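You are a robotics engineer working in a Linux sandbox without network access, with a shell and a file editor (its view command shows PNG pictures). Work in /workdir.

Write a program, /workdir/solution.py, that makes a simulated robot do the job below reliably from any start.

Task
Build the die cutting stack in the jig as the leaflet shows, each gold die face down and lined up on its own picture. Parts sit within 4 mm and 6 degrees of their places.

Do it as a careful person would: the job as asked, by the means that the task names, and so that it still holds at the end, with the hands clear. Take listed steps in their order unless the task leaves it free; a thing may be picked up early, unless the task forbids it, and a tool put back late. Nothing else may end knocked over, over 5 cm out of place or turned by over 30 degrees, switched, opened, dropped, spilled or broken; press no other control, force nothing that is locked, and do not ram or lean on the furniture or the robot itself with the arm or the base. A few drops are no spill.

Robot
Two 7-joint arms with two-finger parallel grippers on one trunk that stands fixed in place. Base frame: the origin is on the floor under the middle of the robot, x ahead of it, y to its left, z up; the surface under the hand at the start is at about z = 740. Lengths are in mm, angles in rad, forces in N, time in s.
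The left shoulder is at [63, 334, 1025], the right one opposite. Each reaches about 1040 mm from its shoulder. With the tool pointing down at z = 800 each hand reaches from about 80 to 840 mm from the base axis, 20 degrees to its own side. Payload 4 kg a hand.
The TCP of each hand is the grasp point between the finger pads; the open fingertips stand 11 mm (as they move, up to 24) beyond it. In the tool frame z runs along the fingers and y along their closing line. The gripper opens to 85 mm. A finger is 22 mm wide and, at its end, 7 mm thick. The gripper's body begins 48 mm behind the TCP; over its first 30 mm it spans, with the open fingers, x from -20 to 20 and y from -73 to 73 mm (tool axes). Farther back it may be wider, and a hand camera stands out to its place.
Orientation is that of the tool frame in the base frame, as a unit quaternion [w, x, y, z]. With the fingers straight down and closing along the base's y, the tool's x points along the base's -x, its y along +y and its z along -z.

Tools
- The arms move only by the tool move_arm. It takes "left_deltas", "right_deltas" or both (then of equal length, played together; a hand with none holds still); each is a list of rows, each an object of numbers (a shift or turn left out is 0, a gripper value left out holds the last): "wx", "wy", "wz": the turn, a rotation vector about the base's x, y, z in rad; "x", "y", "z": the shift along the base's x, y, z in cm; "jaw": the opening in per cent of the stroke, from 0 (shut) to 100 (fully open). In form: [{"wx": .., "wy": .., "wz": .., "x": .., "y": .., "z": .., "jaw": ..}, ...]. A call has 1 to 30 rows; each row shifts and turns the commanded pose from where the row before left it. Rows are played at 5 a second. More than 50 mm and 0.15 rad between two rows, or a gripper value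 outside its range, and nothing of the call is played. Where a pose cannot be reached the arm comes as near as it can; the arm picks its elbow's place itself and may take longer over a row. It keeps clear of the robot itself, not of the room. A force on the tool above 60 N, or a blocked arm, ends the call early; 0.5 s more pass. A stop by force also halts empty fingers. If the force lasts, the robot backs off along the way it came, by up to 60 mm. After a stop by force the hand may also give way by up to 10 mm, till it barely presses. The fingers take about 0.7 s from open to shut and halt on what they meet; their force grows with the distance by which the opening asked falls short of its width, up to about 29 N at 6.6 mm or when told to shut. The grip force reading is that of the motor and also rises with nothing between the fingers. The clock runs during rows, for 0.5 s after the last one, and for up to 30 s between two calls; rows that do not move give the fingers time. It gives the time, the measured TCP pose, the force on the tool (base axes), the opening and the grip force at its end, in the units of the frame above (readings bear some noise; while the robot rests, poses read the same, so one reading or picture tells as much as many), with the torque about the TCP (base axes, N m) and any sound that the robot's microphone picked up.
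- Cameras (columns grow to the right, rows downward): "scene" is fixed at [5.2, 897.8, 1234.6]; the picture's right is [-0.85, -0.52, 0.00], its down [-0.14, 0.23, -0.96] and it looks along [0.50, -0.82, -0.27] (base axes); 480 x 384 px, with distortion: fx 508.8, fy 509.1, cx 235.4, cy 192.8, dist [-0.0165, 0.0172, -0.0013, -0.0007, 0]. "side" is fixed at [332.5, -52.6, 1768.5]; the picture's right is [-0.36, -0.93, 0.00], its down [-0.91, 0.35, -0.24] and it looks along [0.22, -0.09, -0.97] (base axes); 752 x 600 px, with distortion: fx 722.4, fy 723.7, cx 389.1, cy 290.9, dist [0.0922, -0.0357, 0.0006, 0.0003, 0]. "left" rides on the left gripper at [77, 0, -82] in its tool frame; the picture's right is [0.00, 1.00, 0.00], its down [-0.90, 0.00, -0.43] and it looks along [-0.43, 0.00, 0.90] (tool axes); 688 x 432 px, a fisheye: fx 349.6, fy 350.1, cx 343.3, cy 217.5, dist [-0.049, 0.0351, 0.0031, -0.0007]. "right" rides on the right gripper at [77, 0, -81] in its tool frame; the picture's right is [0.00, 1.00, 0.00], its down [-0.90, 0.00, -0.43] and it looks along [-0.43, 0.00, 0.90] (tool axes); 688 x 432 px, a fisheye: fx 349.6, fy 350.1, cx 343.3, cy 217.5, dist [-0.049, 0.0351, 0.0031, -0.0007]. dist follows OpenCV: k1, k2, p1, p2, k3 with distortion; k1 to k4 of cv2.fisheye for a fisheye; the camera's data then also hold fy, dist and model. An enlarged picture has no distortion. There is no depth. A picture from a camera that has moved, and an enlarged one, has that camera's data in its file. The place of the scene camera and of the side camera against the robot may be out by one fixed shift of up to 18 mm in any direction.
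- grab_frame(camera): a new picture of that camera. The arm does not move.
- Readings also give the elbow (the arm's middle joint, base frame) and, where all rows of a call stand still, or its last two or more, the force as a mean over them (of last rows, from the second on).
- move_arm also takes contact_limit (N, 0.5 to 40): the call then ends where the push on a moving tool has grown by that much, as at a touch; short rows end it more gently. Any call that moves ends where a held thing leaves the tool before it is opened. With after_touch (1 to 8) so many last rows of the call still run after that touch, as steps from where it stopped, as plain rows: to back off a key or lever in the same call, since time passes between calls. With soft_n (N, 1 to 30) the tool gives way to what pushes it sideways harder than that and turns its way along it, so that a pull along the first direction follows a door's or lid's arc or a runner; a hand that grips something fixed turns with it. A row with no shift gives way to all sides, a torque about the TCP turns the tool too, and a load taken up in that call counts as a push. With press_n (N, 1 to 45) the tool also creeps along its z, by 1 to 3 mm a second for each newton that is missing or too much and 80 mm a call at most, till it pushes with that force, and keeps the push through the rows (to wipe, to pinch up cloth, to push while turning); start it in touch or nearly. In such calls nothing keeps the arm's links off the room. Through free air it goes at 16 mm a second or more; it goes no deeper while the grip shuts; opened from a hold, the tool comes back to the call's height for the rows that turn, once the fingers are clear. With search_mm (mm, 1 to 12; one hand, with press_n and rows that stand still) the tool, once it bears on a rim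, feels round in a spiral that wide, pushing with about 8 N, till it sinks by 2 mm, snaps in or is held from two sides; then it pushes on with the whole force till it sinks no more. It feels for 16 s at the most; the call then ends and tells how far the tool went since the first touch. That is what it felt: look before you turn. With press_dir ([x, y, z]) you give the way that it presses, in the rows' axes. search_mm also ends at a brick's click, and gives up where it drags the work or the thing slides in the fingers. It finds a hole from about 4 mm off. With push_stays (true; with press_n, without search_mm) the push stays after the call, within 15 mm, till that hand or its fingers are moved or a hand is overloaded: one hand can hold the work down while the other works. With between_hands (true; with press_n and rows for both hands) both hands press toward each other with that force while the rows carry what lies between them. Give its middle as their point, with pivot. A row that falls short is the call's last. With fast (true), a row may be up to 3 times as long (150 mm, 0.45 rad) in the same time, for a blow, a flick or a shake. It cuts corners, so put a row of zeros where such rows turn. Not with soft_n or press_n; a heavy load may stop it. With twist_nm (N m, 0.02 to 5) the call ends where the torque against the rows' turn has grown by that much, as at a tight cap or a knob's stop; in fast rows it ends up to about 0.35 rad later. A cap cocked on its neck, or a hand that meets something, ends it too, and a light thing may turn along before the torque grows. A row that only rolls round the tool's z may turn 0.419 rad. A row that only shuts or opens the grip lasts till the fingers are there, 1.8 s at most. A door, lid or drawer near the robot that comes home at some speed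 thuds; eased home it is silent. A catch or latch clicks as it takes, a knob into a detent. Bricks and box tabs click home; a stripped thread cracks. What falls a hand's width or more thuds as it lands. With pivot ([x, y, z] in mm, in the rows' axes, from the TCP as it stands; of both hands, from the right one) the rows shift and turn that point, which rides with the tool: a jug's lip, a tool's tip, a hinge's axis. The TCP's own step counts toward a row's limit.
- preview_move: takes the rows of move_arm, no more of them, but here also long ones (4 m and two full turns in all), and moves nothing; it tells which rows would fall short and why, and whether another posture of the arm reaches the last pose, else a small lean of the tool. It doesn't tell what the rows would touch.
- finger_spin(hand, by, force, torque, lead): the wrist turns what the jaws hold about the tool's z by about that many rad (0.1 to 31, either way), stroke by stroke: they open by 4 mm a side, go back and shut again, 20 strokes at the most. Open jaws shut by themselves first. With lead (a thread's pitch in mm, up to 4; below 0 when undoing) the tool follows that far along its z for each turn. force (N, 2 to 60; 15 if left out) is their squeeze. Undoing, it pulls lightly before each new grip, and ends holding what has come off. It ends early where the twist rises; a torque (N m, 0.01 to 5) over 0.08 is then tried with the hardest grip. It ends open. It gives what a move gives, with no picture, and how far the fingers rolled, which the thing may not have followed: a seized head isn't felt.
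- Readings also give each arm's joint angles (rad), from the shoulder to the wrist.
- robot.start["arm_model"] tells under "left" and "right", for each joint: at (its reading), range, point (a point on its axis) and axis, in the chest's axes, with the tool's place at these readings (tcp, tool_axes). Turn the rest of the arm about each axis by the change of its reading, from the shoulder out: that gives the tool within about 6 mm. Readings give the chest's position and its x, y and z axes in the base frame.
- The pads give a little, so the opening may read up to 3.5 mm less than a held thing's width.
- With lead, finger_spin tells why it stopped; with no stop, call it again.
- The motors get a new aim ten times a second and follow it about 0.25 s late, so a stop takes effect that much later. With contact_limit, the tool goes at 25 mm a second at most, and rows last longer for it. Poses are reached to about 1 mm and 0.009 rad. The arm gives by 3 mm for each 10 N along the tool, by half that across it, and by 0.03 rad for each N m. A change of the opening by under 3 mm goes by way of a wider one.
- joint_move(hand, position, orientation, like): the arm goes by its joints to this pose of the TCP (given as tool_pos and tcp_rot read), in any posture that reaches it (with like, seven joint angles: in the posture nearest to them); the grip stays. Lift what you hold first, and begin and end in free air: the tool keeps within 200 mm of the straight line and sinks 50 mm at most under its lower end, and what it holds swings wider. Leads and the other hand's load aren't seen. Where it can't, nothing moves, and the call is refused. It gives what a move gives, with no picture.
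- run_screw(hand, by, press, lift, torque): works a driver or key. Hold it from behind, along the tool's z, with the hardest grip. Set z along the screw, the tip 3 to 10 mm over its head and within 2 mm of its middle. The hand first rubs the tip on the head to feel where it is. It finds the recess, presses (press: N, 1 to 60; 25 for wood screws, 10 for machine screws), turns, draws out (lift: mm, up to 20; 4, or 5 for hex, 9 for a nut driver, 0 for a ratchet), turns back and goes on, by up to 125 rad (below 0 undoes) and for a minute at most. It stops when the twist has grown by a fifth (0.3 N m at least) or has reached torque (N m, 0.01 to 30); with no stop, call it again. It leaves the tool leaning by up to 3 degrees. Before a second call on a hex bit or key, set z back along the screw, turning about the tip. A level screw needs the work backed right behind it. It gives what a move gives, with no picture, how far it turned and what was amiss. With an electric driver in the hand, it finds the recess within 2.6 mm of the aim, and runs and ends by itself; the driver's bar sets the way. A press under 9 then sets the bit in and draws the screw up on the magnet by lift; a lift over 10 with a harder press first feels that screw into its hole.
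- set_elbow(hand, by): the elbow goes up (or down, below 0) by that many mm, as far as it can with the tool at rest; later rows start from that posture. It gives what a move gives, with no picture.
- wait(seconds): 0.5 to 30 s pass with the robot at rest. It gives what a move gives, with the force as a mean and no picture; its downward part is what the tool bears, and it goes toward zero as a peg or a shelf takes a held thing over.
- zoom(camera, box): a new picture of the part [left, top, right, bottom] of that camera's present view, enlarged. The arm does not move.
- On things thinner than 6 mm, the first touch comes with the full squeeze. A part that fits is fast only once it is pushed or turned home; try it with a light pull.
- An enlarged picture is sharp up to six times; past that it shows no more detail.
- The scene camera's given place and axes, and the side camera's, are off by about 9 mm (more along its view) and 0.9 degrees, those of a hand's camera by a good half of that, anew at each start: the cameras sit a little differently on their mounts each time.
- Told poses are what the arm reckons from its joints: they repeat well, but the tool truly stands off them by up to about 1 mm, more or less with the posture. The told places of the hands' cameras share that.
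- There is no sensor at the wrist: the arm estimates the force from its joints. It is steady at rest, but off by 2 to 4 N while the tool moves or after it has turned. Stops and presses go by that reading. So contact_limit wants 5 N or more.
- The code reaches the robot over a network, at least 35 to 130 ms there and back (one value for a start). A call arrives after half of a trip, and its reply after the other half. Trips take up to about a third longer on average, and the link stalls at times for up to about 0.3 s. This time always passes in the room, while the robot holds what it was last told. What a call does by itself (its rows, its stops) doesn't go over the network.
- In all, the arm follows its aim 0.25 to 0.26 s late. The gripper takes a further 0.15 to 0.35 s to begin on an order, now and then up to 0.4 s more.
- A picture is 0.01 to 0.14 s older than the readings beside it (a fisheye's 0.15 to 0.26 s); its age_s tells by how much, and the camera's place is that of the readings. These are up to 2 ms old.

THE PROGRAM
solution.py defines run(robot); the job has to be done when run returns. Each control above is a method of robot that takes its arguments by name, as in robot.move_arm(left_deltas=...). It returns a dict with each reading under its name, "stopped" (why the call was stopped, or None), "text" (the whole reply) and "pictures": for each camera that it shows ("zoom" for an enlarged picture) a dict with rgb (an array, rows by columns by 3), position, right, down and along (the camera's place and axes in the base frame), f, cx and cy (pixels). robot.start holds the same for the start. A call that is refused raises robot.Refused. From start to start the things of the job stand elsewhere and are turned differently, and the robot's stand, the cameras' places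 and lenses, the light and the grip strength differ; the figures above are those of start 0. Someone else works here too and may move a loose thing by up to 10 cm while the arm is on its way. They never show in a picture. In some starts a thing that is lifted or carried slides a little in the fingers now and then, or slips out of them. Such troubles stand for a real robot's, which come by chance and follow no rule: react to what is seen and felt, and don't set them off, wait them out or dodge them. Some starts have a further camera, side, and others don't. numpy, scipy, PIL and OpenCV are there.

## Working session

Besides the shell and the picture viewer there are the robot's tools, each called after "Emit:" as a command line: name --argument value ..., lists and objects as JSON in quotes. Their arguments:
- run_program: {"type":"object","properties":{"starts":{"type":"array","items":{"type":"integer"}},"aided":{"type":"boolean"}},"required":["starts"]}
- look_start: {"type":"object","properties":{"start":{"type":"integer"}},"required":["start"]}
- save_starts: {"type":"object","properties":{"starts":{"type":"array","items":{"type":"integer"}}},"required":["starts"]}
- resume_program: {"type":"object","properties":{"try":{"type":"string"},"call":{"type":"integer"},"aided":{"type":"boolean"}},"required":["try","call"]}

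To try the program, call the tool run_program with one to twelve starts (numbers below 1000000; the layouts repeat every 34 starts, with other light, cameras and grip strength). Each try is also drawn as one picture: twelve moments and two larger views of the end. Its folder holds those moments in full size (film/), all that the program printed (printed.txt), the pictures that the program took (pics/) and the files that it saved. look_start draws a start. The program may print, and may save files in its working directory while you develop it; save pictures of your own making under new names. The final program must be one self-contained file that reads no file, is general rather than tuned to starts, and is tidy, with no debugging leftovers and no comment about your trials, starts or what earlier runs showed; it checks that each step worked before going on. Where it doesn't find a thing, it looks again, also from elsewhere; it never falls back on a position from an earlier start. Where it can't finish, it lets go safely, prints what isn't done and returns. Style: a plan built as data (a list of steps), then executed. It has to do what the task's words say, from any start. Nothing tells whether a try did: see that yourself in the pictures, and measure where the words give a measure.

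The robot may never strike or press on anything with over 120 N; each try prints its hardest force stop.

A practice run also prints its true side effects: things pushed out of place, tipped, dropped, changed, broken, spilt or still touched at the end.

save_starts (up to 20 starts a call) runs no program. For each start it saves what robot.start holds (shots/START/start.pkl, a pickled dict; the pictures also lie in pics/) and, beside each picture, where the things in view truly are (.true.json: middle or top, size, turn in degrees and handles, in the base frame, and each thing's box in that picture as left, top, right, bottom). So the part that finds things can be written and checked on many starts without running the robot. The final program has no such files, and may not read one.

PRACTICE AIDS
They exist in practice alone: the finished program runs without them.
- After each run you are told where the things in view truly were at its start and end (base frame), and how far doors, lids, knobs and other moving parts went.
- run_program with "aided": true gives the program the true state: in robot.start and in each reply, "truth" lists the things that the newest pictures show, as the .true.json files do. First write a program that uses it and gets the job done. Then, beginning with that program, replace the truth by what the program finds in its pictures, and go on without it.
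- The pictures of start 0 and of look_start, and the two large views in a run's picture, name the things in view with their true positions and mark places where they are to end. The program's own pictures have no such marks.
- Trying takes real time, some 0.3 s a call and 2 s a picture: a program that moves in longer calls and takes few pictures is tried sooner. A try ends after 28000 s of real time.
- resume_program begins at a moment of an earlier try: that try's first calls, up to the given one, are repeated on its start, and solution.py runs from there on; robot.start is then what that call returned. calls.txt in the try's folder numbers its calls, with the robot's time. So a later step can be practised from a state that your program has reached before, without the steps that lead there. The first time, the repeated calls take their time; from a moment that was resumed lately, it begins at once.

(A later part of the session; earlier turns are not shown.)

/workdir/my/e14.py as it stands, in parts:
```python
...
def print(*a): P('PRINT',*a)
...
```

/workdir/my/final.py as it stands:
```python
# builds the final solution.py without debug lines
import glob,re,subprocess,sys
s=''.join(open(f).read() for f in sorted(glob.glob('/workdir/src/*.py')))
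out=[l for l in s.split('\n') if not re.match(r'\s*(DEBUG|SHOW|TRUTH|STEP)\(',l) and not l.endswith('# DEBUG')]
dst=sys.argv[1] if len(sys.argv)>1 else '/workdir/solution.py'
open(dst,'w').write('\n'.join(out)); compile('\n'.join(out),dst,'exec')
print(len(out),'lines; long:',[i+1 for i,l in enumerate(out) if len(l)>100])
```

```bash
cd /workdir && cat > my/t.py <<'E'
import pickle,glob,numpy as np,re
np.set_printoptions(precision=2,suppress=True,linewidth=200)
for d in sorted(glob.glob('runs/046_*')):
    rec=pickle.load(open(d+'/rec.pkl','rb'))
    steps=[(int(l.split()[1]),' '.join(l.split()[2:-2])) for l in open(d+'/log.txt') if l.startswith('STEP')]
    out=[]
    for n,(k,kw,r) in enumerate(rec,1):
        if 'right_joint angles' in r and n>12 and 'right_deltas' in kw: out.append((r['right_joint angles'][5],n,r['right_tool_pos'],r['right_joint angles']))
    out.sort()
    for j,n,p,q in out[:1]:
        s=[x for x in steps if x[0]<n][-1]
        print(d[-3:],j,n,s[1],n-s[0],p,q)
E
python3 my/t.py; cat my/kin.py; cat src/64_setting.py src/70_plan.py
```

```text
333 0.895 61 seat the bottom plate 2 [630.2, -196.7, 963.5] [0.367, 0.531, 0.365, 1.506, -0.483, 0.895, 0.159]
344 0.623 335 lay the shim 17 [639.7, -269.2, 967.2] [0.07, 0.44, 0.188, 1.737, -0.738, 0.623, 0.579]
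353 0.438 376 check the finished stack 3 [602.8, -182.4, 914.7] [0.654, 0.497, 0.583, 1.894, -0.862, 0.438, 0.506]
356 0.862 116 set the tulip die on its picture 6 [575.3, -361.7, 794.7] [0.239, 0.815, 0.508, 1.595, -0.487, 0.862, 0.995]
362 0.335 363 check the finished stack 3 [501.9, -84.1, 913.9] [1.192, 0.443, 0.827, 2.072, -0.812, 0.335, 0.195]
364 0.576 328 check the finished stack 3 [651.5, -135.4, 914.6] [0.782, 0.649, 0.74, 1.695, -0.922, 0.576, 0.419]
365 0.386 356 check the finished stack 3 [500.4, -33.4, 913.8] [1.323, 0.525, 0.892, 1.986, -0.773, 0.386, 0.037]
366 0.33 343 check the finished stack 3 [548.6, -181.9, 914.3] [0.691, 0.391, 0.541, 2.059, -0.838, 0.33, 0.492]
367 0.436 337 check the finished stack 3 [602.6, -181.4, 914.8] [0.674, 0.499, 0.604, 1.901, -0.89, 0.436, 0.525]
373 0.759 57 lay the bottom plate 25 [678.4, -84.2, 825.0] [-0.065, 0.977, -0.155, 1.515, -1.262, 0.759, 0.888]
from lib import *
class FR:
    def __init__(s): s.start=pickle.load(open('shots/0/start.pkl','rb'))
LU,LF=420.8,314.3
def bend(h,pose):
    "least and greatest wrist bend over all elbow places"
    w=carry(pose,(0,0,-WRIST_LENGTH))-h.shoulder; d=norm(w)
    a=np.arccos(np.clip((d*d+LF*LF-LU*LU)/(2*d*LF),-1,1)); return np.arccos(unit(w)@pose[:3,2])-a
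def layout(s):
    T=truth(s); J=pickle.load(open('my/jigs.pkl','rb'))[s]
    return T,J


# ---------------------------------------------------------------- setting dies

BOARD_SIDE = (-40.0, -280.0, PEG_TOP + DIE_THICKNESS)
STACK = box_corners((*-POCKET, 0), (*POCKET, SHIM_LEVEL))
DIE_DEPTH = 4.5
CARRY_HEIGHT = 32.0


def die_goal(job, name):
    return job.sheet @ picture_pose(name) @ shift(z=DIE_THICKNESS)


def set_die(job, name):
    goal, pose = die_goal(job, name), find_die(job, name)
    if pose[2, 3] < 0:
        release_die(job.right, name, goal, pick_die(job.right, name, pose, goal))
        pose = goal
    line_up(job.right, name, pose, goal)


def find_die(job, name):
    """The die's pose on its peg or, if it has left that, on the stack."""
    hand = job.right
    for eye in ((0, 40, 400), (-130, 0, 380), (40, -110, 380), (-60, 120, 340)):
        if job.board_view is None:
            hand.move(hand.viewpoint(BOARD_SIDE, eye, -120), jaw=STROKE)
            job.board_view = hand.look(BOARD_SIDE, 280)
            job.board_view.hide([STACK])
        pose = spot_die(job.board_view, name, shift(*BOARD_SIDE), 260)
        if pose is not None:
            return pose
        job.board_view = None
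    return find_fallen(hand, name)


def find_fallen(hand, name):
    """The pose of a die that lies anywhere on the stack."""
    for x, y in ((10, 0), (-60, -60), (30, -100)):
        hand.move(hand.viewpoint((0, 0, 0), (x, y, 230), 180), jaw=STROKE)
        pose = spot_die(hand.look((0, 0, 0), 130), name, shift(z=SHIM_LEVEL), 115,
                        strength=GOLD_ON_PAPER)
        if pose is not None:
            return pose
    raise Trouble(f"the {name} die is neither on its peg nor on the stack")


def check_die(hand, name, pose, radius):
    pose = spot_die(hand.look(pose[:3, 3], 35 + radius), name, pose, radius, 20)
    if pose is None:
        raise Trouble(f"the {name} die is no longer where it was")
    return pose


def pick_die(hand, name, pose, goal):
    """Takes the die by its rim and lifts it; gives the die's pose in the hand."""
    middle, width, opening = die_grip(name)
    grips = [middle @ pointing_down(0, 0, tip_reach(width) - DIE_DEPTH, yaw) for yaw in (0, 180)]
    grip = min(grips, key=lambda grip: max(abs(hand.heading(end @ grip)) for end in (pose, goal)))
    hand.move(shift(z=55) @ pose @ grip, jaw=opening)
    pose = check_die(hand, name, pose, 15)
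    hand.move(shift(z=25) @ pose @ grip)
    hand.move(pose @ grip, step=5, contact_limit=8)
    pose = check_die(hand, name, pose, 4)
    hand.set_jaw(width - 3.5, 4)
    if hand.squeeze < FIRM_FORCE:
        hand.set_jaw(hand.gap - 5.2)
    DEBUG('die grip', width, hand.gap, hand.squeeze)
    if hand.squeeze < HOLDING_FORCE:
        raise Trouble(f"the fingers did not close on the {name} die")
    held = inv(hand.pose) @ pose
    hand.way_down = [shift(z=CARRY_HEIGHT - pose[2, 3]) @ hand.pose, hand.pose]
    hand.move(hand.way_down[0], step=15)
    if hand.squeeze < HOLDING_FORCE:
        raise Trouble(f"the {name} die has slipped out of the fingers")
    pose = hand.pose @ held
    seen = spot_die(hand.look(pose[:3, 3], 38), name, pose, 8, 20, spread=(3, 3, 1, 2, 2, 6))
    DEBUG('die held', six(inv(pose) @ seen) if seen is not None else None, hand.gap)
    return held if seen is None else inv(hand.pose) @ seen


def release_die(hand, name, goal, held):
    """Brings the die just above its picture and lets go; the fingers keep off the sheet."""
    level = level_pose(*held[:3, 3], yaw_of(held)) @ turn(x=180)
    above = shift(z=15) @ goal
    tool = hand.within_reach(above @ inv(level), above[:3, 3])
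    corners = np.vstack([*(box_corners(*box) for box in tool_boxes(hand.gap + 6)),
                         carry(held, die_edges(name)[:, :3])])
    tool = shift(z=goal[2, 3] + 1.7 - carry(tool, corners)[:, 2].min()) @ tool
    hand.move(shift(z=CARRY_HEIGHT - 10) @ tool, shift(z=8) @ tool)
    hand.way_down = [tool]
    hand.move(tool, step=4)
    DEBUG('at release', six(inv(tool) @ hand.pose), hand.gap, hand.squeeze)
    gap = hand.gap
    hand.set_jaw(gap)
    hand.set_jaw(gap + 6)
    hand.way_down = []
    hand.lift_off()


def lined_up(pose, goal, slack):
    distance, angle = apart(pose, goal)
    return distance < 1.5 * slack and angle < 2.5 * slack


def see_die(hand, name, near):
    """The pose of a die that lies near this pose, seen from where the hand is or from above.

    Gold does not stand out against a yellow picture, so close to that pose any edge will do.
    """
    for eye in (None, (30, 0, 175), (-30, -50, 185), (0, 20, 195)):
        if eye:
            hand.move(hand.viewpoint(near[:3, 3], eye, -160), jaw=60)
        view = hand.look(near[:3, 3], 55)
        for radius, turned, strength in ((30, 180, GOLD_ON_PAPER), (8, 15, colour_change)):
            seen = spot_die(view, name, near, radius, turned, strength=strength)
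            if seen is not None:
                return seen
    raise Trouble(f"the {name} die is not where it was put")


def line_up(hand, name, pose, goal):
    """Slides the die under the fingertips until it is seen at its goal."""
    for drags in range(16):
        seen = see_die(hand, name, goal if drags else pose)
        DEBUG('die slid' if drags else 'die set', name, six(inv(goal) @ seen)[[0, 1, 5]], 1)
        if lined_up(seen, goal, slack=min(1 + 0.1 * drags, 1.6)):
            return
        spin = np.clip(1.3 * yaw_of(inv(seen) @ goal), -40, 40)
        way = goal[:3, 3] - seen[:3, 3]
        hand.drag(seen[:3, 3], 6, shift(*way[:2]) @ about(seen[:3, 3], turn(z=spin)))
    raise Trouble(f"the {name} die could not be lined up")


def dies_amiss(job, view, names, slack):
    """Those of the dies that the view does not show on their pictures."""
    amiss = []
    for name in names:
        goal = die_goal(job, name)
        pose = spot_die(view, name, goal, 8, 15, strength=GOLD_ON_PAPER)
        DEBUG('die check', name, six(inv(goal) @ pose)[[0, 1, 5]] if pose is not None else None)
        if pose is None or not lined_up(pose, goal, slack):
            amiss.append(name)
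    return amiss


def check_dies(job):
    """Looks at all dies once more before they are covered, and lines up those that have moved."""
    for name in dies_amiss(job, look_at_sheet(job, covered=True), DIES, slack=1.3):
        line_up(job.right, name, die_goal(job, name), die_goal(job, name))


def check_stack(job):
    """Looks at the dies through the top plate and the shim."""
    hand, amiss = job.right, list(DIES)
    for eye in ((10, 0, 210), (-50, -40, 230), (20, -60, 250)):
        hand.move(hand.viewpoint((0, 0, 0), eye, 180), jaw=STROKE)
        amiss = dies_amiss(job, hand.look((0, 0, 0), 120), amiss, slack=2.4)
        if not amiss:
            return
    raise Trouble("not seen in place: " + ", ".join(amiss))


# ---------------------------------------------------------------- the plan

ATTEMPTS = 5
Step = namedtuple("Step", "words action arguments", defaults=[()])
PLAN = [
    Step("find the jig and calibrate the cameras on it", calibrate),
    Step("lay the bottom plate", lay, (PLATE, 0.0)),
    Step("seat the bottom plate", seat, (PLATE, 0.0)),
    Step("feel the height of the bottom plate", feel_plate),
    Step("lay the topper sheet", lay, (SHEET, SHEET_LEVEL)),
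    Step("centre the topper sheet", centre_sheet),
    *[Step(f"set the {name} die on its picture", set_die, (name,)) for name in DIES],
    Step("check all dies", check_dies),
    Step("lay the shim", lay, (SHIM, SHIM_LEVEL)),
    Step("seat the shim", seat, (SHIM, SHIM_LEVEL)),
    Step("lay the top plate", lay, (PLATE, TOP_LEVEL)),
    Step("seat the top plate", seat, (PLATE, TOP_LEVEL)),
    Step("check the finished stack", check_stack),
]


def carry_out(robot, job, step):
    """Does a step, from its beginning again if it goes wrong; tells whether it is done."""
    for _ in range(ATTEMPTS):
        STEP(job, step)
        try:
            step.action(job, *step.arguments)
            return True
        except (Trouble, robot.Refused) as trouble:
            print(f"Trying to {step.words}: {trouble}")
            job.clear_hands()
    return False


def run(robot):
    job = Job(robot)
    for number, step in enumerate(PLAN):
        if not carry_out(robot, job, step):
            print("Not done:", "; ".join(step.words for step in PLAN[number:]))
            return
    job.clear_hands()
    print("The stack is built.")
```

```bash
cd /workdir && cp -r src old/src_046 && python3 my/final.py && wc -l solution.py && sed -n 1,660p solution.py | cut -c1-130
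```

```text
1361 lines; long: []
1360 solution.py
"""Builds the die cutting stack in the jig: plate, topper sheet, nine dies, shim, plate.

The left hand draws each flat part from the rack and hands it to the right hand, which lays it
down like a closing lid. The right hand also sets the dies. Everything is found with the two hand
cameras, which are first calibrated on the jig. Lengths are in mm and angles in degrees; a pose
is a 4 x 4 matrix, in the base frame until the jig is found and in the jig's frame from then on.
"""
from collections import namedtuple
from contextlib import suppress
from itertools import product

import cv2
import numpy as np
from numpy.linalg import inv, norm
from scipy.spatial.transform import Rotation

# ---------------------------------------------------------------- the things

TABLE_Z = 740.0
WORK_CENTRE = (620.0, -80.0)

# The jig's frame: origin in the middle of the pocket's floor, x away from the red arrow, z up.
JIG_BASE, LEDGE_HEIGHT, WALL_HEIGHT, POST_HEIGHT, LEAD_IN = 8.0, 42.0, 12.0, 18.0, 4.0
POST_INNER = np.array([93.4, 56.4])
POCKET = np.array([115.4, 78.4])
POST_OUTER = np.array([123.4, 86.4])
ARROW = np.array([(-122.9, 0.0), (-97.7, 19.7), (-97.7, -19.7)])
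SLOT_FLOOR, RACK_LEAN = -40.0, 1.5
PEG_TOP = -14.0

# A flat part's frame: origin in its middle, x along its length, y across, z out of its face.
Flat = namedtuple("Flat", "name length width thickness green")
PLATE = Flat("green plate", 229.0, 155.0, 3.2, True)
SHEET = Flat("topper sheet", 152.0, 152.0, 0.3, False)
SHIM = Flat("milky shim", 229.0, 155.0, 0.8, False)
RIM_WIDTH = 2.5

DIE_THICKNESS = 0.8
PRINT_INSET = 1.0

SHEET_LEVEL = PLATE.thickness
SHIM_LEVEL = SHEET_LEVEL + SHEET.thickness + DIE_THICKNESS
TOP_LEVEL = SHIM_LEVEL + SHIM.thickness

# The dies in the leaflet's order. picture: x, y and turn of the die's picture on the sheet.
# grip: direction and offset of a closing line at which the pads bear on three points or more.
# outline: as the die lies face down, counter-clockwise, in x, y pairs of tenths of a mm.
Die = namedtuple("Die", "picture grip outline")
DIES = {
    "tulip": Die((47.8, -47.4, -75), (8, -1), (
        -2, 217, -23, 212, -47, 197, -76, 204, -96, 198, -115, 177, -124, 143, -125, 114, -122,
        87, -109, 42, -92, 9, -76, -11, -62, -22, -39, -33, -38, -60, -46, -64, -84, -41, -101,
        -35, -120, -33, -132, -36, -142, -43, -147, -55, -149, -68, -144, -91, -134, -110, -99,
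        -153, -71, -174, -37, -190, -19, -211, 1, -217, 20, -211, 38, -190, 69, -175, 105, -146,
        127, -119, 138, -101, 146, -81, 149, -64, 146, -50, 138, -39, 127, -33, 115, -31, 87,
        -38, 47, -63, 38, -60, 38, -32, 61, -21, 79, -5, 95, 18, 107, 44, 121, 99, 121, 144, 111,
        179, 91, 200, 71, 205, 44, 198, 18, 213)),
    "butterfly": Die((47.3, 2.1, -110), (90, 0), (
        196, 144, 180, 157, 161, 165, 142, 168, 121, 167, 76, 150, 52, 133, 25, 108, 0, 119, -23,
        107, -70, 145, -92, 156, -116, 164, -152, 166, -172, 160, -186, 151, -200, 137, -207,
        123, -212, 103, -213, 84, -208, 59, -195, 30, -176, 3, -146, -27, -167, -71, -172, -96,
        -167, -127, -156, -147, -145, -156, -125, -166, -109, -168, -90, -166, -72, -160, -52,
        -148, -19, -116, 2, -120, 19, -115, 51, -146, 82, -162, 118, -167, 135, -162, 151, -152,
        167, -131, 172, -117, 174, -96, 169, -71, 147, -25, 175, 3, 195, 31, 203, 49, 211, 76,
        211, 113)),
    "wild rose": Die((47.6, 48.1, -90), (130, 0), (
        -78, 185, -94, 171, -110, 148, -133, 139, -151, 125, -164, 109, -170, 95, -174, 70, -165,
        31, -172, 9, -173, -8, -170, -28, -163, -44, -140, -69, -108, -83, -93, -104, -67, -123,
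        -50, -128, -29, -129, -9, -124, 19, -111, 53, -153, 85, -179, 102, -188, 124, -195, 141,
        -196, 158, -190, 168, -181, 173, -168, 174, -153, 169, -133, 150, -97, 115, -61, 112,
        -54, 115, -30, 134, -8, 144, 13, 147, 34, 145, 52, 134, 77, 114, 98, 111, 120, 103, 142,
        80, 166, 50, 178, 14, 177, -11, 190, -32, 196, -56, 194)),
    "bow": Die((-0.2, -48.6, -80), (90, 0), (
        185, 173, 163, 183, 144, 180, 23, 112, 11, 108, -19, 109, -148, 179, -170, 180, -190,
        167, -197, 155, -200, 141, -209, 5, -204, -17, -192, -31, -172, -39, -157, -37, -98, -20,
        -93, -21, -90, -25, -143, -125, -143, -150, -130, -171, -117, -179, -100, -183, -85,
        -181, -71, -174, -58, -159, -7, -72, 0, -67, 8, -72, 61, -159, 72, -172, 89, -180, 103,
        -182, 121, -176, 134, -167, 145, -146, 145, -123, 93, -32, 91, -24, 94, -19, 100, -18,
        157, -34, 174, -36, 192, -28, 205, -13, 209, 13, 199, 144, 195, 159)),
    "teacup": Die((0.0, 0.0, -90), (90, 0), (
        -180, 138, -183, 131, -181, 101, -171, 39, -160, 5, -134, -49, -140, -55, -180, -67,
        -204, -81, -209, -89, -210, -98, -206, -109, -198, -117, -162, -130, -108, -140, -60,
        -144, 12, -145, 64, -141, 124, -132, 165, -119, 183, -106, 186, -90, 182, -81, 173, -73,
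        151, -63, 97, -51, 92, -45, 96, -33, 103, -25, 128, -30, 143, -29, 173, -20, 195, 0, 209,
        31, 208, 63, 196, 90, 175, 109, 139, 123, 131, 143, 122, 145, -168, 143)),
    "heart": Die((-1.4, 49.4, -102), (44, -3), (
        -142, 172, -163, 160, -181, 145, -195, 126, -203, 110, -209, 78, -207, 57, -201, 36,
        -187, 11, -160, -21, -42, -124, -20, -151, -5, -180, 5, -182, 10, -178, 24, -150, 44,
        -125, 155, -26, 188, 14, 201, 38, 208, 62, 209, 85, 203, 111, 189, 136, 166, 159, 143,
        173, 119, 180, 93, 183, 56, 174, 32, 160, 0, 131, -6, 133, -37, 163, -73, 179, -101, 181)),
    "gift tag": Die((-46.2, -46.6, -65), (0, -1), (
        -48, 193, -61, 182, -124, 110, -130, 98, -127, -182, -118, -192, -105, -195, 118, -191,
        127, -184, 131, -171, 127, 102, 104, 132, 47, 193, 11, 195)),
    "oak leaf": Die((-48.4, 2.2, -125), (14, 0), (
        -1, 214, -16, 210, -30, 200, -57, 161, -94, 163, -110, 157, -119, 150, -125, 138, -127,
        125, -117, 86, -140, 68, -147, 45, -142, 23, -121, -8, -126, -40, -118, -63, -103, -83,
        -84, -98, -44, -115, -33, -126, -29, -135, -27, -194, -16, -208, 1, -214, 19, -208, 29,
        -194, 32, -134, 37, -123, 46, -114, 75, -104, 95, -91, 110, -76, 121, -59, 128, -31, 122,
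        -7, 142, 24, 147, 48, 140, 69, 117, 88, 127, 123, 125, 136, 119, 150, 109, 158, 94, 164,
        56, 162, 29, 201, 14, 211)),
    "bluebird": Die((-48.1, 47.6, -90), (1, 2), (
        218, 76, 210, 86, 167, 104, 150, 124, 136, 134, 117, 143, 97, 146, 70, 142, 47, 130, 29,
        112, 13, 80, -47, 68, -103, 40, -111, 44, -178, 104, -188, 109, -199, 108, -211, 101,
        -218, 87, -217, -21, -212, -31, -201, -39, -154, -49, -145, -79, -135, -97, -117, -116,
        -93, -131, -71, -139, -37, -145, -16, -146, 20, -141, 44, -134, 73, -121, 98, -104, 115,
        -88, 131, -66, 139, -47, 143, -29, 144, 2, 173, 41, 214, 61, 218, 68)),
}

# ---------------------------------------------------------------- the robot

SHOULDER = (63.0, 334.0, 1025.0)
WRIST_LENGTH = 309.5
LEAST_STRETCH, EASY_STRETCH = 270.0, 710.0
STROKE = 85.0
HOLDING_FORCE, FIRM_FORCE = 4.0, 10.0
TIP_SHUT, FINGER_LINK = 24.5, 57.15
CAMERA_PITCH = 25.5
HOME = (420.0, 430.0, 1100.0)
HOME_POSTURE = (0.0, 0.3, 0.0, 1.5, 0.0, 1.3, 1.57)
PAD_WIDTH, PAD_THICKNESS, PAD_ROUNDING = 22.0, 6.6, 3.7


# ---------------------------------------------------------------- geometry

def shift(x=0.0, y=0.0, z=0.0):
    pose = np.eye(4)
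    pose[:3, 3] = x, y, z
    return pose


def turn(x=0.0, y=0.0, z=0.0):
    """The pose that turns by a rotation vector given in degrees."""
    pose = np.eye(4)
    pose[:3, :3] = cv2.Rodrigues(np.radians([float(x), float(y), float(z)]))[0]
    return pose


def nudge(six):
    return shift(*six[:3]) @ turn(*six[3:6])


def about(point, rotation):
    return shift(*point) @ rotation @ inv(shift(*point))


def level_pose(x, y, z, yaw):
    return shift(x, y, z) @ turn(z=yaw)


def rotvec(pose):
    return Rotation.from_matrix(pose[:3, :3]).as_rotvec(degrees=True)


def yaw_of(pose):
    return np.degrees(np.arctan2(pose[1, 0], pose[0, 0]))


def wrap(degrees, period=360.0):
    return (degrees + period / 2) % period - period / 2


def apart(a, b):
    """Distance in mm and angle in degrees between two poses."""
    return norm(a[:3, 3] - b[:3, 3]), norm(rotvec(inv(a) @ b))


def blend(a, b, share):
    """The pose that lies this share of the way from a to b."""
    way = inv(a) @ b
    return a @ nudge(share * np.r_[way[:3, 3], rotvec(way)])


def carry(pose, points):
    return np.asarray(points, float) @ pose[:3, :3].T + pose[:3, 3]


def unit(vectors):
    return vectors / np.maximum(norm(vectors, axis=-1, keepdims=True), 1e-9)


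def at_height(points, z=0.0):
    points = np.asarray(points, float)
    return np.concatenate([points, np.full(points.shape[:-1] + (1,), z)], -1)


def segment(a, b, step, margin=0.0):
    """Edge samples along a line: rows of a point and the edge's direction."""
    a, b = np.asarray(a, float), np.asarray(b, float)
    length, way = norm(b - a), unit(b - a)
    along = np.linspace(margin, length - margin, max(2, int((length - 2 * margin) / step) + 1))
    return np.c_[a + along[:, None] * way, np.tile(way, (len(along), 1))]


def polygon_edges(corners, step, margin=0.0):
    return np.vstack([segment(a, b, step, margin)
                      for a, b in zip(corners, np.roll(corners, -1, 0))])


def carry_edges(pose, edges):
    return np.c_[carry(pose, edges[:, :3]), edges[:, 3:] @ pose[:3, :3].T]


# ---------------------------------------------------------------- pictures

def sample(image, pixels):
    """The image at fractional pixel places; zero outside of it."""
    pixels = np.nan_to_num(np.clip(pixels, -1e4, 1e4)).astype(np.float32)
    flat = pixels.reshape(len(pixels), -1, 2)
    values = cv2.remap(image, flat[..., 0], flat[..., 1], cv2.INTER_LINEAR)
    return values.reshape(pixels.shape[:-1] + image.shape[2:])


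class View:
    """An undistorted picture placed in `frame`; `mount` corrects the camera's told pose."""

    def __init__(self, picture, mount=np.eye(4), frame=np.eye(4)):
        self.rgb = np.asarray(picture["rgb"], np.float32)
        self.smooth = cv2.GaussianBlur(self.rgb, (0, 0), 0.8)
        self.focal = picture["f"]
        self.centre = np.array([picture["cx"], picture["cy"]])
        axes = np.array([picture["right"], picture["down"], picture["along"]]).T
        self.told = inv(frame) @ shift(*picture["position"]) @ turn(*rotvec(axes))
        self.pose = self.told @ mount
        self.clear = np.zeros(self.rgb.shape[:2], np.float32)
        self.clear[3:-3, 3:-3] = 1

    def project(self, points):
        local = (np.asarray(points, float) - self.pose[:3, 3]) @ self.pose[:3, :3]
        return local[..., :2] / np.maximum(local[..., 2:], 1.0) * self.focal + self.centre

    def pixels_per_mm(self, points):
        depth = (np.asarray(points, float) - self.pose[:3, 3]) @ self.pose[:3, 2]
        return self.focal / np.maximum(depth, 1.0)

    def project_edges(self, edges):
        """Pixel places of edge samples and the normals of the edges there."""
        pixels = self.project(edges[:, :3])
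        way = unit(self.project(edges[:, :3] + 0.1 * edges[:, 3:]) - pixels)
        return pixels, np.c_[-way[:, 1], way[:, 0]]

    def cover(self, solids):
        """The mask of what convex solids, each given by its corners, cover."""
        mask = np.zeros(self.clear.shape, np.uint8)
        for corners in solids:
            if carry(inv(self.pose), corners)[:, 2].max() < 5:
                continue
            pixels = np.clip(self.project(corners), -2e4, 2e4)
            hull = cv2.convexHull(np.round(pixels * 8).astype(np.int32))
            cv2.fillConvexPoly(mask, hull, 1, shift=3)
        return mask.astype(np.float32)

    def hide(self, solids):
        self.clear = self.clear * (1 - self.cover(solids))

    def sees(self, points):
        return sample(self.clear, self.project(points)) > 0.99


def silhouette(view, edges, solids):
    """Picks the edge samples on the outline of the solids; tells which normals point out."""
    mask = view.cover(solids)
    pixels, normals = view.project_edges(edges)
    ahead = sample(mask, pixels + 1.6 * normals)
    behind = sample(mask, pixels - 1.6 * normals)
    return np.where(abs(behind - ahead) > 0.9, np.sign(behind - ahead), 0)


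def colour_change(slope, scale):
    return norm(slope, axis=-1)


def brightening(slope, scale):
    return slope[..., 0] + slope[..., 1]


def fading(red, green, blue):
    """A measure for outlines seen from above, out across which this mix of colours fades."""
    return lambda slope, scale: -slope @ np.array([red, green, blue])


def stripe(width):
    """A measure that peaks in the middle of a stripe `width` mm wide."""
    def measure(slope, scale):
        half = max(1, round(width * scale / 2))
        both = -(np.roll(slope, half, 1) * np.roll(slope, -half, 1)).sum(-1)
        both[:, :half] = both[:, -half:] = 0
        return np.sqrt(np.maximum(both, 0))
    return measure


def seek_edges(view, edges, reach, strength, floor):
    """Finds the picture's strongest edge within `reach` mm across each sample."""
    pixels, normals = view.project_edges(edges)
    scale = np.median(view.pixels_per_mm(edges[:, :3]))
    span = int(np.clip(reach * scale, 2, 60)) + 2
    steps = np.arange(-span, span + 1.0)
    line = pixels[:, None] + steps[:, None] * normals[:, None]
    side = np.c_[normals[:, 1], -normals[:, 0]][:, None]
    profile = sum(sample(view.smooth, line + k * side) for k in (-1.5, 0, 1.5)) / 3
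    power = strength((profile[:, 2:] - profile[:, :-2]) / 2, scale)
    before, middle, after = power[:, :-2], power[:, 1:-1], power[:, 2:]
    peaks = (middle >= before) & (middle > after) & (middle > floor)
    peaks &= sample(view.clear, line[:, 2:-2]) > 0.99
    nearness = 1 - 0.5 * (steps[2:-2] / span) ** 2
    pick = np.arange(len(edges)), np.argmax(peaks * middle * nearness, 1)
    bend = np.minimum(before[pick] - 2 * middle[pick] + after[pick], -1e-6)
    offset = steps[2:-2][pick[1]] + (before[pick] - after[pick]) / (2 * bend)
    return peaks[pick], pixels + offset[:, None] * normals, normals


Fit = namedtuple("Fit", "values share shares")


def fit_edges(views, models, place, spread, reaches, strength=colour_change, floor=3.0):
    """Fits parameters so that modelled edges fall on the edges in the pictures.

    `models` holds the edge samples for each view and `place(values, k)` gives their pose for
    view k. The values start at zero and are expected to stay within about `spread`. The result
    tells which share of the visible samples found an edge within the last of the `reaches`.
    """
    spread = np.asarray(spread, float)
    values = np.zeros(len(spread))

    def misses(trial, matches):
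        parts = []
        for k, (points, found, normals, scale) in enumerate(matches):
            points = carry(place(trial, k), points)
            parts.append(((views[k].project(points) - found) * normals).sum(1) / scale)
< truncated lines 331-345 >
...s(values + step, matches)) - miss) / 1e-3
                               for step in 1e-3 * np.eye(len(values))], 1)
            weighted = slopes.T / ((reach / 4) ** 2 + miss ** 2) / 10
            values = values - np.linalg.solve(weighted @ slopes + np.diag(spread ** -2),
                                              weighted @ miss + values / spread ** 2)
    hits = np.array([(abs(part) < reaches[-1]).sum() for part in misses(values, matches)])
    counts = np.maximum(visible, [len(model) / 3 for model in models])
    return Fit(values, hits.sum() / counts.sum(), hits / counts)


Sighting = namedtuple("Sighting", "pose share")
IN_PLANE = (4, 4, 0.01, 0.01, 0.01, 6)


class Raster:
    """A square of places in the x-y plane of a pose, in which patterns are searched."""

    def __init__(self, centre, half, step):
        ticks = np.arange(-half, half + step / 2, step)
        self.places = np.stack(np.meshgrid(ticks, ticks), -1)
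        self.centre, self.step = centre, step

    def picture(self, view, z=0.0):
        """The plane as seen from straight above, and where it is visible."""
        points = carry(self.centre, at_height(self.places, z))
        pixels = view.project(points)
        blur = max(0.8, 0.4 * self.step * np.median(view.pixels_per_mm(points)))
        return (sample(cv2.GaussianBlur(view.rgb, (0, 0), blur), pixels),
                sample(view.clear, pixels) > 0.99)

    def edge_maps(self, view, contrast=3.0):
        """Cosine and sine of twice the edges' direction, fading where there is no edge."""
        image, seen = self.picture(view)
        across, down = (cv2.Sobel(image, -1, *order, scale=1 / 8) for order in ((1, 0), (0, 1)))
        maps = np.stack([(down ** 2 - across ** 2).sum(-1), -2 * (across * down).sum(-1),
                         (down ** 2 + across ** 2).sum(-1)], -1)
        maps *= cv2.erode(seen.astype(np.uint8), np.ones((5, 5)))[..., None]
        maps = cv2.GaussianBlur(maps, (0, 0), 0.7)
        return maps[..., :2] / (maps[..., 2:] + contrast ** 2)

    def correlate(self, maps, points, weights):
        """For every place, the weighted sum of the maps at the points around it."""
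        cells = np.round(np.asarray(points)[:, :2] / self.step).astype(int)
        half, size = abs(cells).max(), len(self.places)
        total = np.zeros((size, size), np.float32)
        for layer, column in zip(np.moveaxis(maps, -1, 0), np.transpose(weights)):
            padded = np.pad(layer, half)
            for (x, y), weight in zip(cells + half, column):
                total += np.float32(weight) * padded[y:y + size, x:x + size]
        return total

    def match_edges(self, maps, edges, yaw):
        edges = carry_edges(turn(z=yaw), edges)
        twice = 2 * np.arctan2(edges[:, 4], edges[:, 3])
        return self.correlate(maps, edges, np.c_[np.cos(twice), np.sin(twice)] / len(edges))

    def peaks(self, score, yaws, count=1, spacing=20.0):
        """The poses at which `score(yaw)` is highest, the best first."""
        best = np.full(self.places.shape[:2], -np.inf)
        best_yaw = np.zeros(best.shape)
        for yaw in yaws:
            scores = score(yaw)
            best_yaw[scores > best] = yaw
            best = np.maximum(best, scores)
        found = []
        for _ in range(count):
            cell = np.unravel_index(np.argmax(best), best.shape)
            found.append(Sighting(self.centre @ level_pose(*self.places[cell], 0, best_yaw[cell]),
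                                  best[cell]))
            best[norm(self.places - self.places[cell], axis=-1) < spacing] = -np.inf
        return found


def fit_shape(views, edges, pose, spread=IN_PLANE, reaches=(3, 2, 1, 0.7, 0.5),
              strength=colour_change):
    """The shape's pose refined on the pictures, and the share of its outline that they show."""
    fit = fit_edges(views, [edges] * len(views), lambda values, k: pose @ nudge(values),
                    spread, reaches, strength, floor=2.0)
    return Sighting(pose @ nudge(fit.values), fit.share)


def find_shapes(view, edges, near, radius, turned, **options):
    """Sightings of a shape in the plane of the pose `near`, up to `radius` mm and `turned`
    degrees away from that pose, the clearest first."""
    size = norm(edges[:, :2], axis=1).max()
    raster = Raster(near, radius + size, max(1.0, (radius + size) / 130))
    maps = raster.edge_maps(view)
    nearby = norm(raster.places, axis=-1) <= radius
    yaws = np.linspace(-turned, turned, 2 * int(np.radians(turned) * size / 2.2) + 3)
    peaks = raster.peaks(lambda yaw: raster.match_edges(maps, edges, yaw) * nearby, yaws,
                         count=3 + int(radius / 25), spacing=np.clip(radius / 8, 2, 20))
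    return sorted((fit_shape([view], edges, peak.pose, **options) for peak in peaks),
                  key=lambda sighting: -sighting.share)


# ---------------------------------------------------------------- seeing the jig

def prism(profile, axis, start, end):
    """Corners and edge samples of a profile of (across, z) drawn out along x (0) or y (1)."""
    faces = [np.insert(np.array(profile, float), axis, at, 1) for at in (start, end)]
    edges = [polygon_edges(face, 3.0, 1.5) for face in faces]
    edges += [segment(a, b, 3.0, 1.5) for a, b in zip(*faces)]
    return np.vstack(faces), np.vstack(edges)


def jig_solids():
    """The corner posts and the arrow as convex solids, with samples of their edges."""
    def wall(axis):
        return [(POCKET[axis], 0), (POCKET[axis], WALL_HEIGHT),
                (POCKET[axis] + LEAD_IN, POST_HEIGHT), (POST_OUTER[axis], POST_HEIGHT),
                (POST_OUTER[axis], 0)]

    foot = [(POST_INNER[1], -LEDGE_HEIGHT), (POST_INNER[1], 0),
            (POST_OUTER[1], 0), (POST_OUTER[1], -LEDGE_HEIGHT)]
    post = [prism(foot, 0, POST_INNER[0], POST_OUTER[0]),
            prism(wall(1), 0, POST_INNER[0], POST_OUTER[0]),
            prism(wall(0), 1, POST_INNER[1], POCKET[1])]
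    arrow = at_height(ARROW, -LEDGE_HEIGHT)
    solids, edges = [arrow], [polygon_edges(arrow, 2.0, 2.0)]
    for (corners, samples), x, y in product(post, (1, -1), (1, -1)):
        solids.append(corners * [x, y, 1])
        edges.append(samples * [x, y, 1, x, y, 1])
    return solids, np.vstack(edges)


def spot_jig(view):
    """The jig's rough pose from its four teal posts and its red arrow, or None."""
    raster = Raster(shift(*WORK_CENTRE, TABLE_Z + JIG_BASE + LEDGE_HEIGHT), 480, 3.0)

    def tint(height, first, second, full):
        image = raster.picture(view, height)[0]
        excess = (image[..., first].min(-1) - image[..., second].max(-1)) / (image.max(-1) + 20)
        return cv2.blur(np.clip(excess / full, 0, 1), (3, 3))[..., None]

    teal, red = tint(0, [1, 2], [0], 0.15), tint(-LEDGE_HEIGHT, [0], [1, 2], 0.5)
    x, y = (POST_INNER + POST_OUTER) / 2
    posts = np.array([(x * i, y * j, 0, 0.25 if i * j else -0.15)
                      for i, j in product((-1, 0, 1), repeat=2)])
    arrow = at_height(ARROW.mean(0, keepdims=True))

    def score(yaw):
        return (raster.correlate(teal, carry(turn(z=yaw), posts[:, :3]), posts[:, 3:])
                * raster.correlate(red, carry(turn(z=yaw), arrow), [[1.0]]))

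    best, = raster.peaks(score, np.arange(-180, 180, 3))
    return best.pose if best.share > 0.5 else None


def pad_edges(gap):
    """Samples of the finger pads' outline as the hand's own camera sees it, in the tool frame."""
    tip, inner, side = tip_reach(gap), gap / 2, PAD_WIDTH / 2
    outer, corner = inner + PAD_THICKNESS, tip - PAD_ROUNDING
    corners = np.array([(side, outer, tip - 9), (side, outer, corner), (side, inner, corner),
                        (4, inner, tip - 1), (-4, inner, tip - 1), (-side, inner, corner),
                        (-side, inner, tip - 36)])
    edges = np.vstack([segment(a, b, 0.4, 1.0) for a, b in zip(corners, corners[1:])])
    return np.vstack([edges, edges * [1, -1, 1, -1, 1, -1]])


def fit_jig(views, pad_view, pads, jig, mount):
    """Refines the jig's pose and the camera's mount together; also tells how well they fit.

    `pad_view` shows the finger pads' edges `pads`. Each view of the jig may be a little off.
    """
    solids, edges = jig_solids()
    views = [*views, pad_view]
    spread = [20, 20, 5, 0.001, 0.001, 5, 6, 6, 6, 0.7, 0.7, 0.7] + [0.4] * 3 * (len(views) - 1)

    def place(values, k):
        camera = views[k].pose
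        remount = camera @ inv(nudge(values[6:])) @ inv(camera)
        if views[k] is pad_view:
            return remount
        return remount @ jig @ nudge(values) @ shift(*values[12 + 3 * k:15 + 3 * k])

    for reaches in ([12], [8], [5], [3], [2], [2, 1, 0.7]):
        models = []
        for view in views:
            view.pose = view.told @ mount
            side = silhouette(view, carry_edges(jig, edges), [carry(jig, s) for s in solids])
            models.append(np.c_[edges[:, :3], edges[:, 3:] * side[:, None]][side != 0])
        fit = fit_edges(views, models[:-1] + [pads], place, spread, reaches, brightening)
        jig, mount = jig @ nudge(fit.values), mount @ nudge(fit.values[6:])
    return jig, mount, fit.shares


# ---------------------------------------------------------------- seeing dies and their pictures

GOLD_ON_PAPER = fading(0.5, 0.5, -1)


def die_edges(name, inset=0.0, step=1.5):
    """Samples of a die's outline, drawn in by `inset` mm."""
    edges = polygon_edges(at_height(np.reshape(DIES[name].outline, (-1, 2)) / 10), step, 0.4)
    edges[:, :2] += inset * np.c_[-edges[:, 4], edges[:, 3]]
    return edges


def picture_pose(name):
    x, y, yaw = DIES[name].picture
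    return level_pose(x, y, SHEET.thickness / 2, yaw)


def print_edges(names=DIES):
    """Samples of the outlines of the printed pictures, in the sheet's frame."""
    return np.vstack([carry_edges(picture_pose(name), die_edges(name, PRINT_INSET)[::2])
                      for name in names])


def is_plain(view, name, pose):
    """A die has one colour right up to its outline, whereas its picture has a white border."""
    rim, inside, outside = (carry(pose, die_edges(name, inset)[:, :3]) for inset in (0.55, 2, -1.5))
    seen = view.sees(outside)
    rim, inside, outside = (sample(view.rgb, view.project(p))[seen] for p in (rim, inside, outside))
    return (norm(rim - inside, axis=1) < norm(rim - outside, axis=1)).sum() > 0.8 * seen.sum()


def spot_die(view, name, near, radius, turned=180, **options):
    """The die's pose in the plane of `near`, or None if it is not seen there."""
    for seen in find_shapes(view, die_edges(name), near, radius, turned, **options):
        if seen.share > 0.65 and is_plain(view, name, seen.pose):
            return seen.pose
    return None


def die_grip(name):
    """The point midway between the pads in the die's frame, with y along the closing line; the
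    width between the pads there; and an opening at which they pass the die safely."""
    direction, offset = DIES[name].grip
    frame = turn(z=direction - 90) @ shift(-offset)
    x, y, _ = carry(inv(frame), die_edges(name, step=0.3)[:, :3]).T
    held, passed = y[abs(x) <= PAD_WIDTH / 2], y[abs(x) <= PAD_WIDTH / 2 + 5]
    middle = (held.min() + held.max()) / 2
    return frame @ shift(y=middle), np.ptp(held), 2 * abs(passed - middle).max() + 11


# ---------------------------------------------------------------- seeing flat parts

def rim_edges(part, inset=0.0):
    half = np.array([part.length, part.width]) / 2 - inset
    return polygon_edges(at_height(half * [(1, 1), (-1, 1), (-1, -1), (1, -1)]), 3.0, 8.0)


def face_edges(part):
    """The edges by which a part is measured when its face is in view."""
    return print_edges() if part is SHEET else rim_edges(part)


def is_green(views, points, over_views):
    colours = [sample(view.rgb, view.project(points))[view.sees(points)] for view in views]
    tints = [np.median((c[:, 1] - c[:, 0]) / (c[:, 1] + 10)) for c in colours if len(c)]
    return over_views(tints or [0.0]) > 0.12


def looks_right(views, part, pose):
    """Tells a part in the rack: the sheet by its print, the others by their top edge's colour."""
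    if part is SHEET:
        facing = max(views, key=lambda view: unit(carry(inv(pose), view.pose[:3, 3]))[2])
        edges = print_edges()
        return fit_shape([facing], edges[edges[:, 1] > -25], pose, (3, 3, 2, 2, 1, 1)).share > 0.6
    rim = carry(pose, rim_edges(part, RIM_WIDTH / 2)[:, :3])
    return is_green(views, rim[rim[:, 2] > rim[:, 2].max() - 5], np.min) == part.green


def fit_standing(views, part, pose, over_views=np.min):
    """Refines the pose of a part in the rack on its top edge and on the poorer of its sides."""
    edges = rim_edges(part)
    top = edges[edges[:, 1] > part.width / 2 - 1]
    sides = [edges[(edges[:, 4] * way > 0.5) & (edges[:, 1] > -20)] for way in (1, -1)]

    def place(values, k=0):
        return pose @ about((0, part.width / 2, 0), nudge(values))

    fit = fit_edges(views * 3, [model for model in (top, *sides) for _ in views], place,
                    (10, 0.3, 5, 0.1, 3, 0.1), (10, 6, 4, 3, 3),
                    colour_change if part is SHEET else stripe(part.thickness), 2.0)
    shares = fit.shares.reshape(3, -1)
    return Sighting(place(fit.values), (over_views(shares[0]) + shares[1:].max(1).min()) / 2)


def find_standing(views, part, near, radius):
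    """The pose of the part of this kind that stands nearest to the jig, or None."""
    half = part.length / 2
    raster = Raster(shift(near[0], near[1], SLOT_FLOOR + part.width), radius + half, 2.5)
    maps = [raster.edge_maps(view) for view in views]
    rim = segment((-half, 0, 0), (half, 0, 0), 5.0, 4.0)
    beyond = [segment((x * (half + 5), 0, 0), (x * (half + 30), 0, 0), 5.0) for x in (1, -1)]

    def score(yaw):
        on, *past = (np.min([raster.match_edges(m, edges, yaw) for m in maps], 0)
                     for edges in (rim, *beyond))
        return on - 0.7 * np.maximum(np.max(past, 0), 0)

    below_rim = turn(x=90 - RACK_LEAN) @ shift(y=-part.width / 2)
    sightings = [fit_standing(views, part, peak.pose @ below_rim)
                 for peak in raster.peaks(score, np.arange(-66, 67, 1.5), count=8, spacing=35)]
    poses = []
    for pose, share in sorted(sightings, key=lambda sighting: -sighting.share):
        if share > 0.72 and all(abs((inv(other) @ pose)[2, 3]) > 20 for other in poses):
            poses.append(pose)
    return min((pose for pose in poses if looks_right(views, part, pose)),
               key=lambda pose: pose[1, 3], default=None)


# ---------------------------------------------------------------- the hands

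class Trouble(Exception):
    """A step did not go as planned."""


class Stopped(Trouble):
    """The robot ended a move early."""


def tip_reach(gap):
    """How far the fingertips stand beyond the TCP at this opening."""
    return TIP_SHUT - FINGER_LINK + np.sqrt(FINGER_LINK ** 2 - (gap / 2 - 5.0) ** 2)
```

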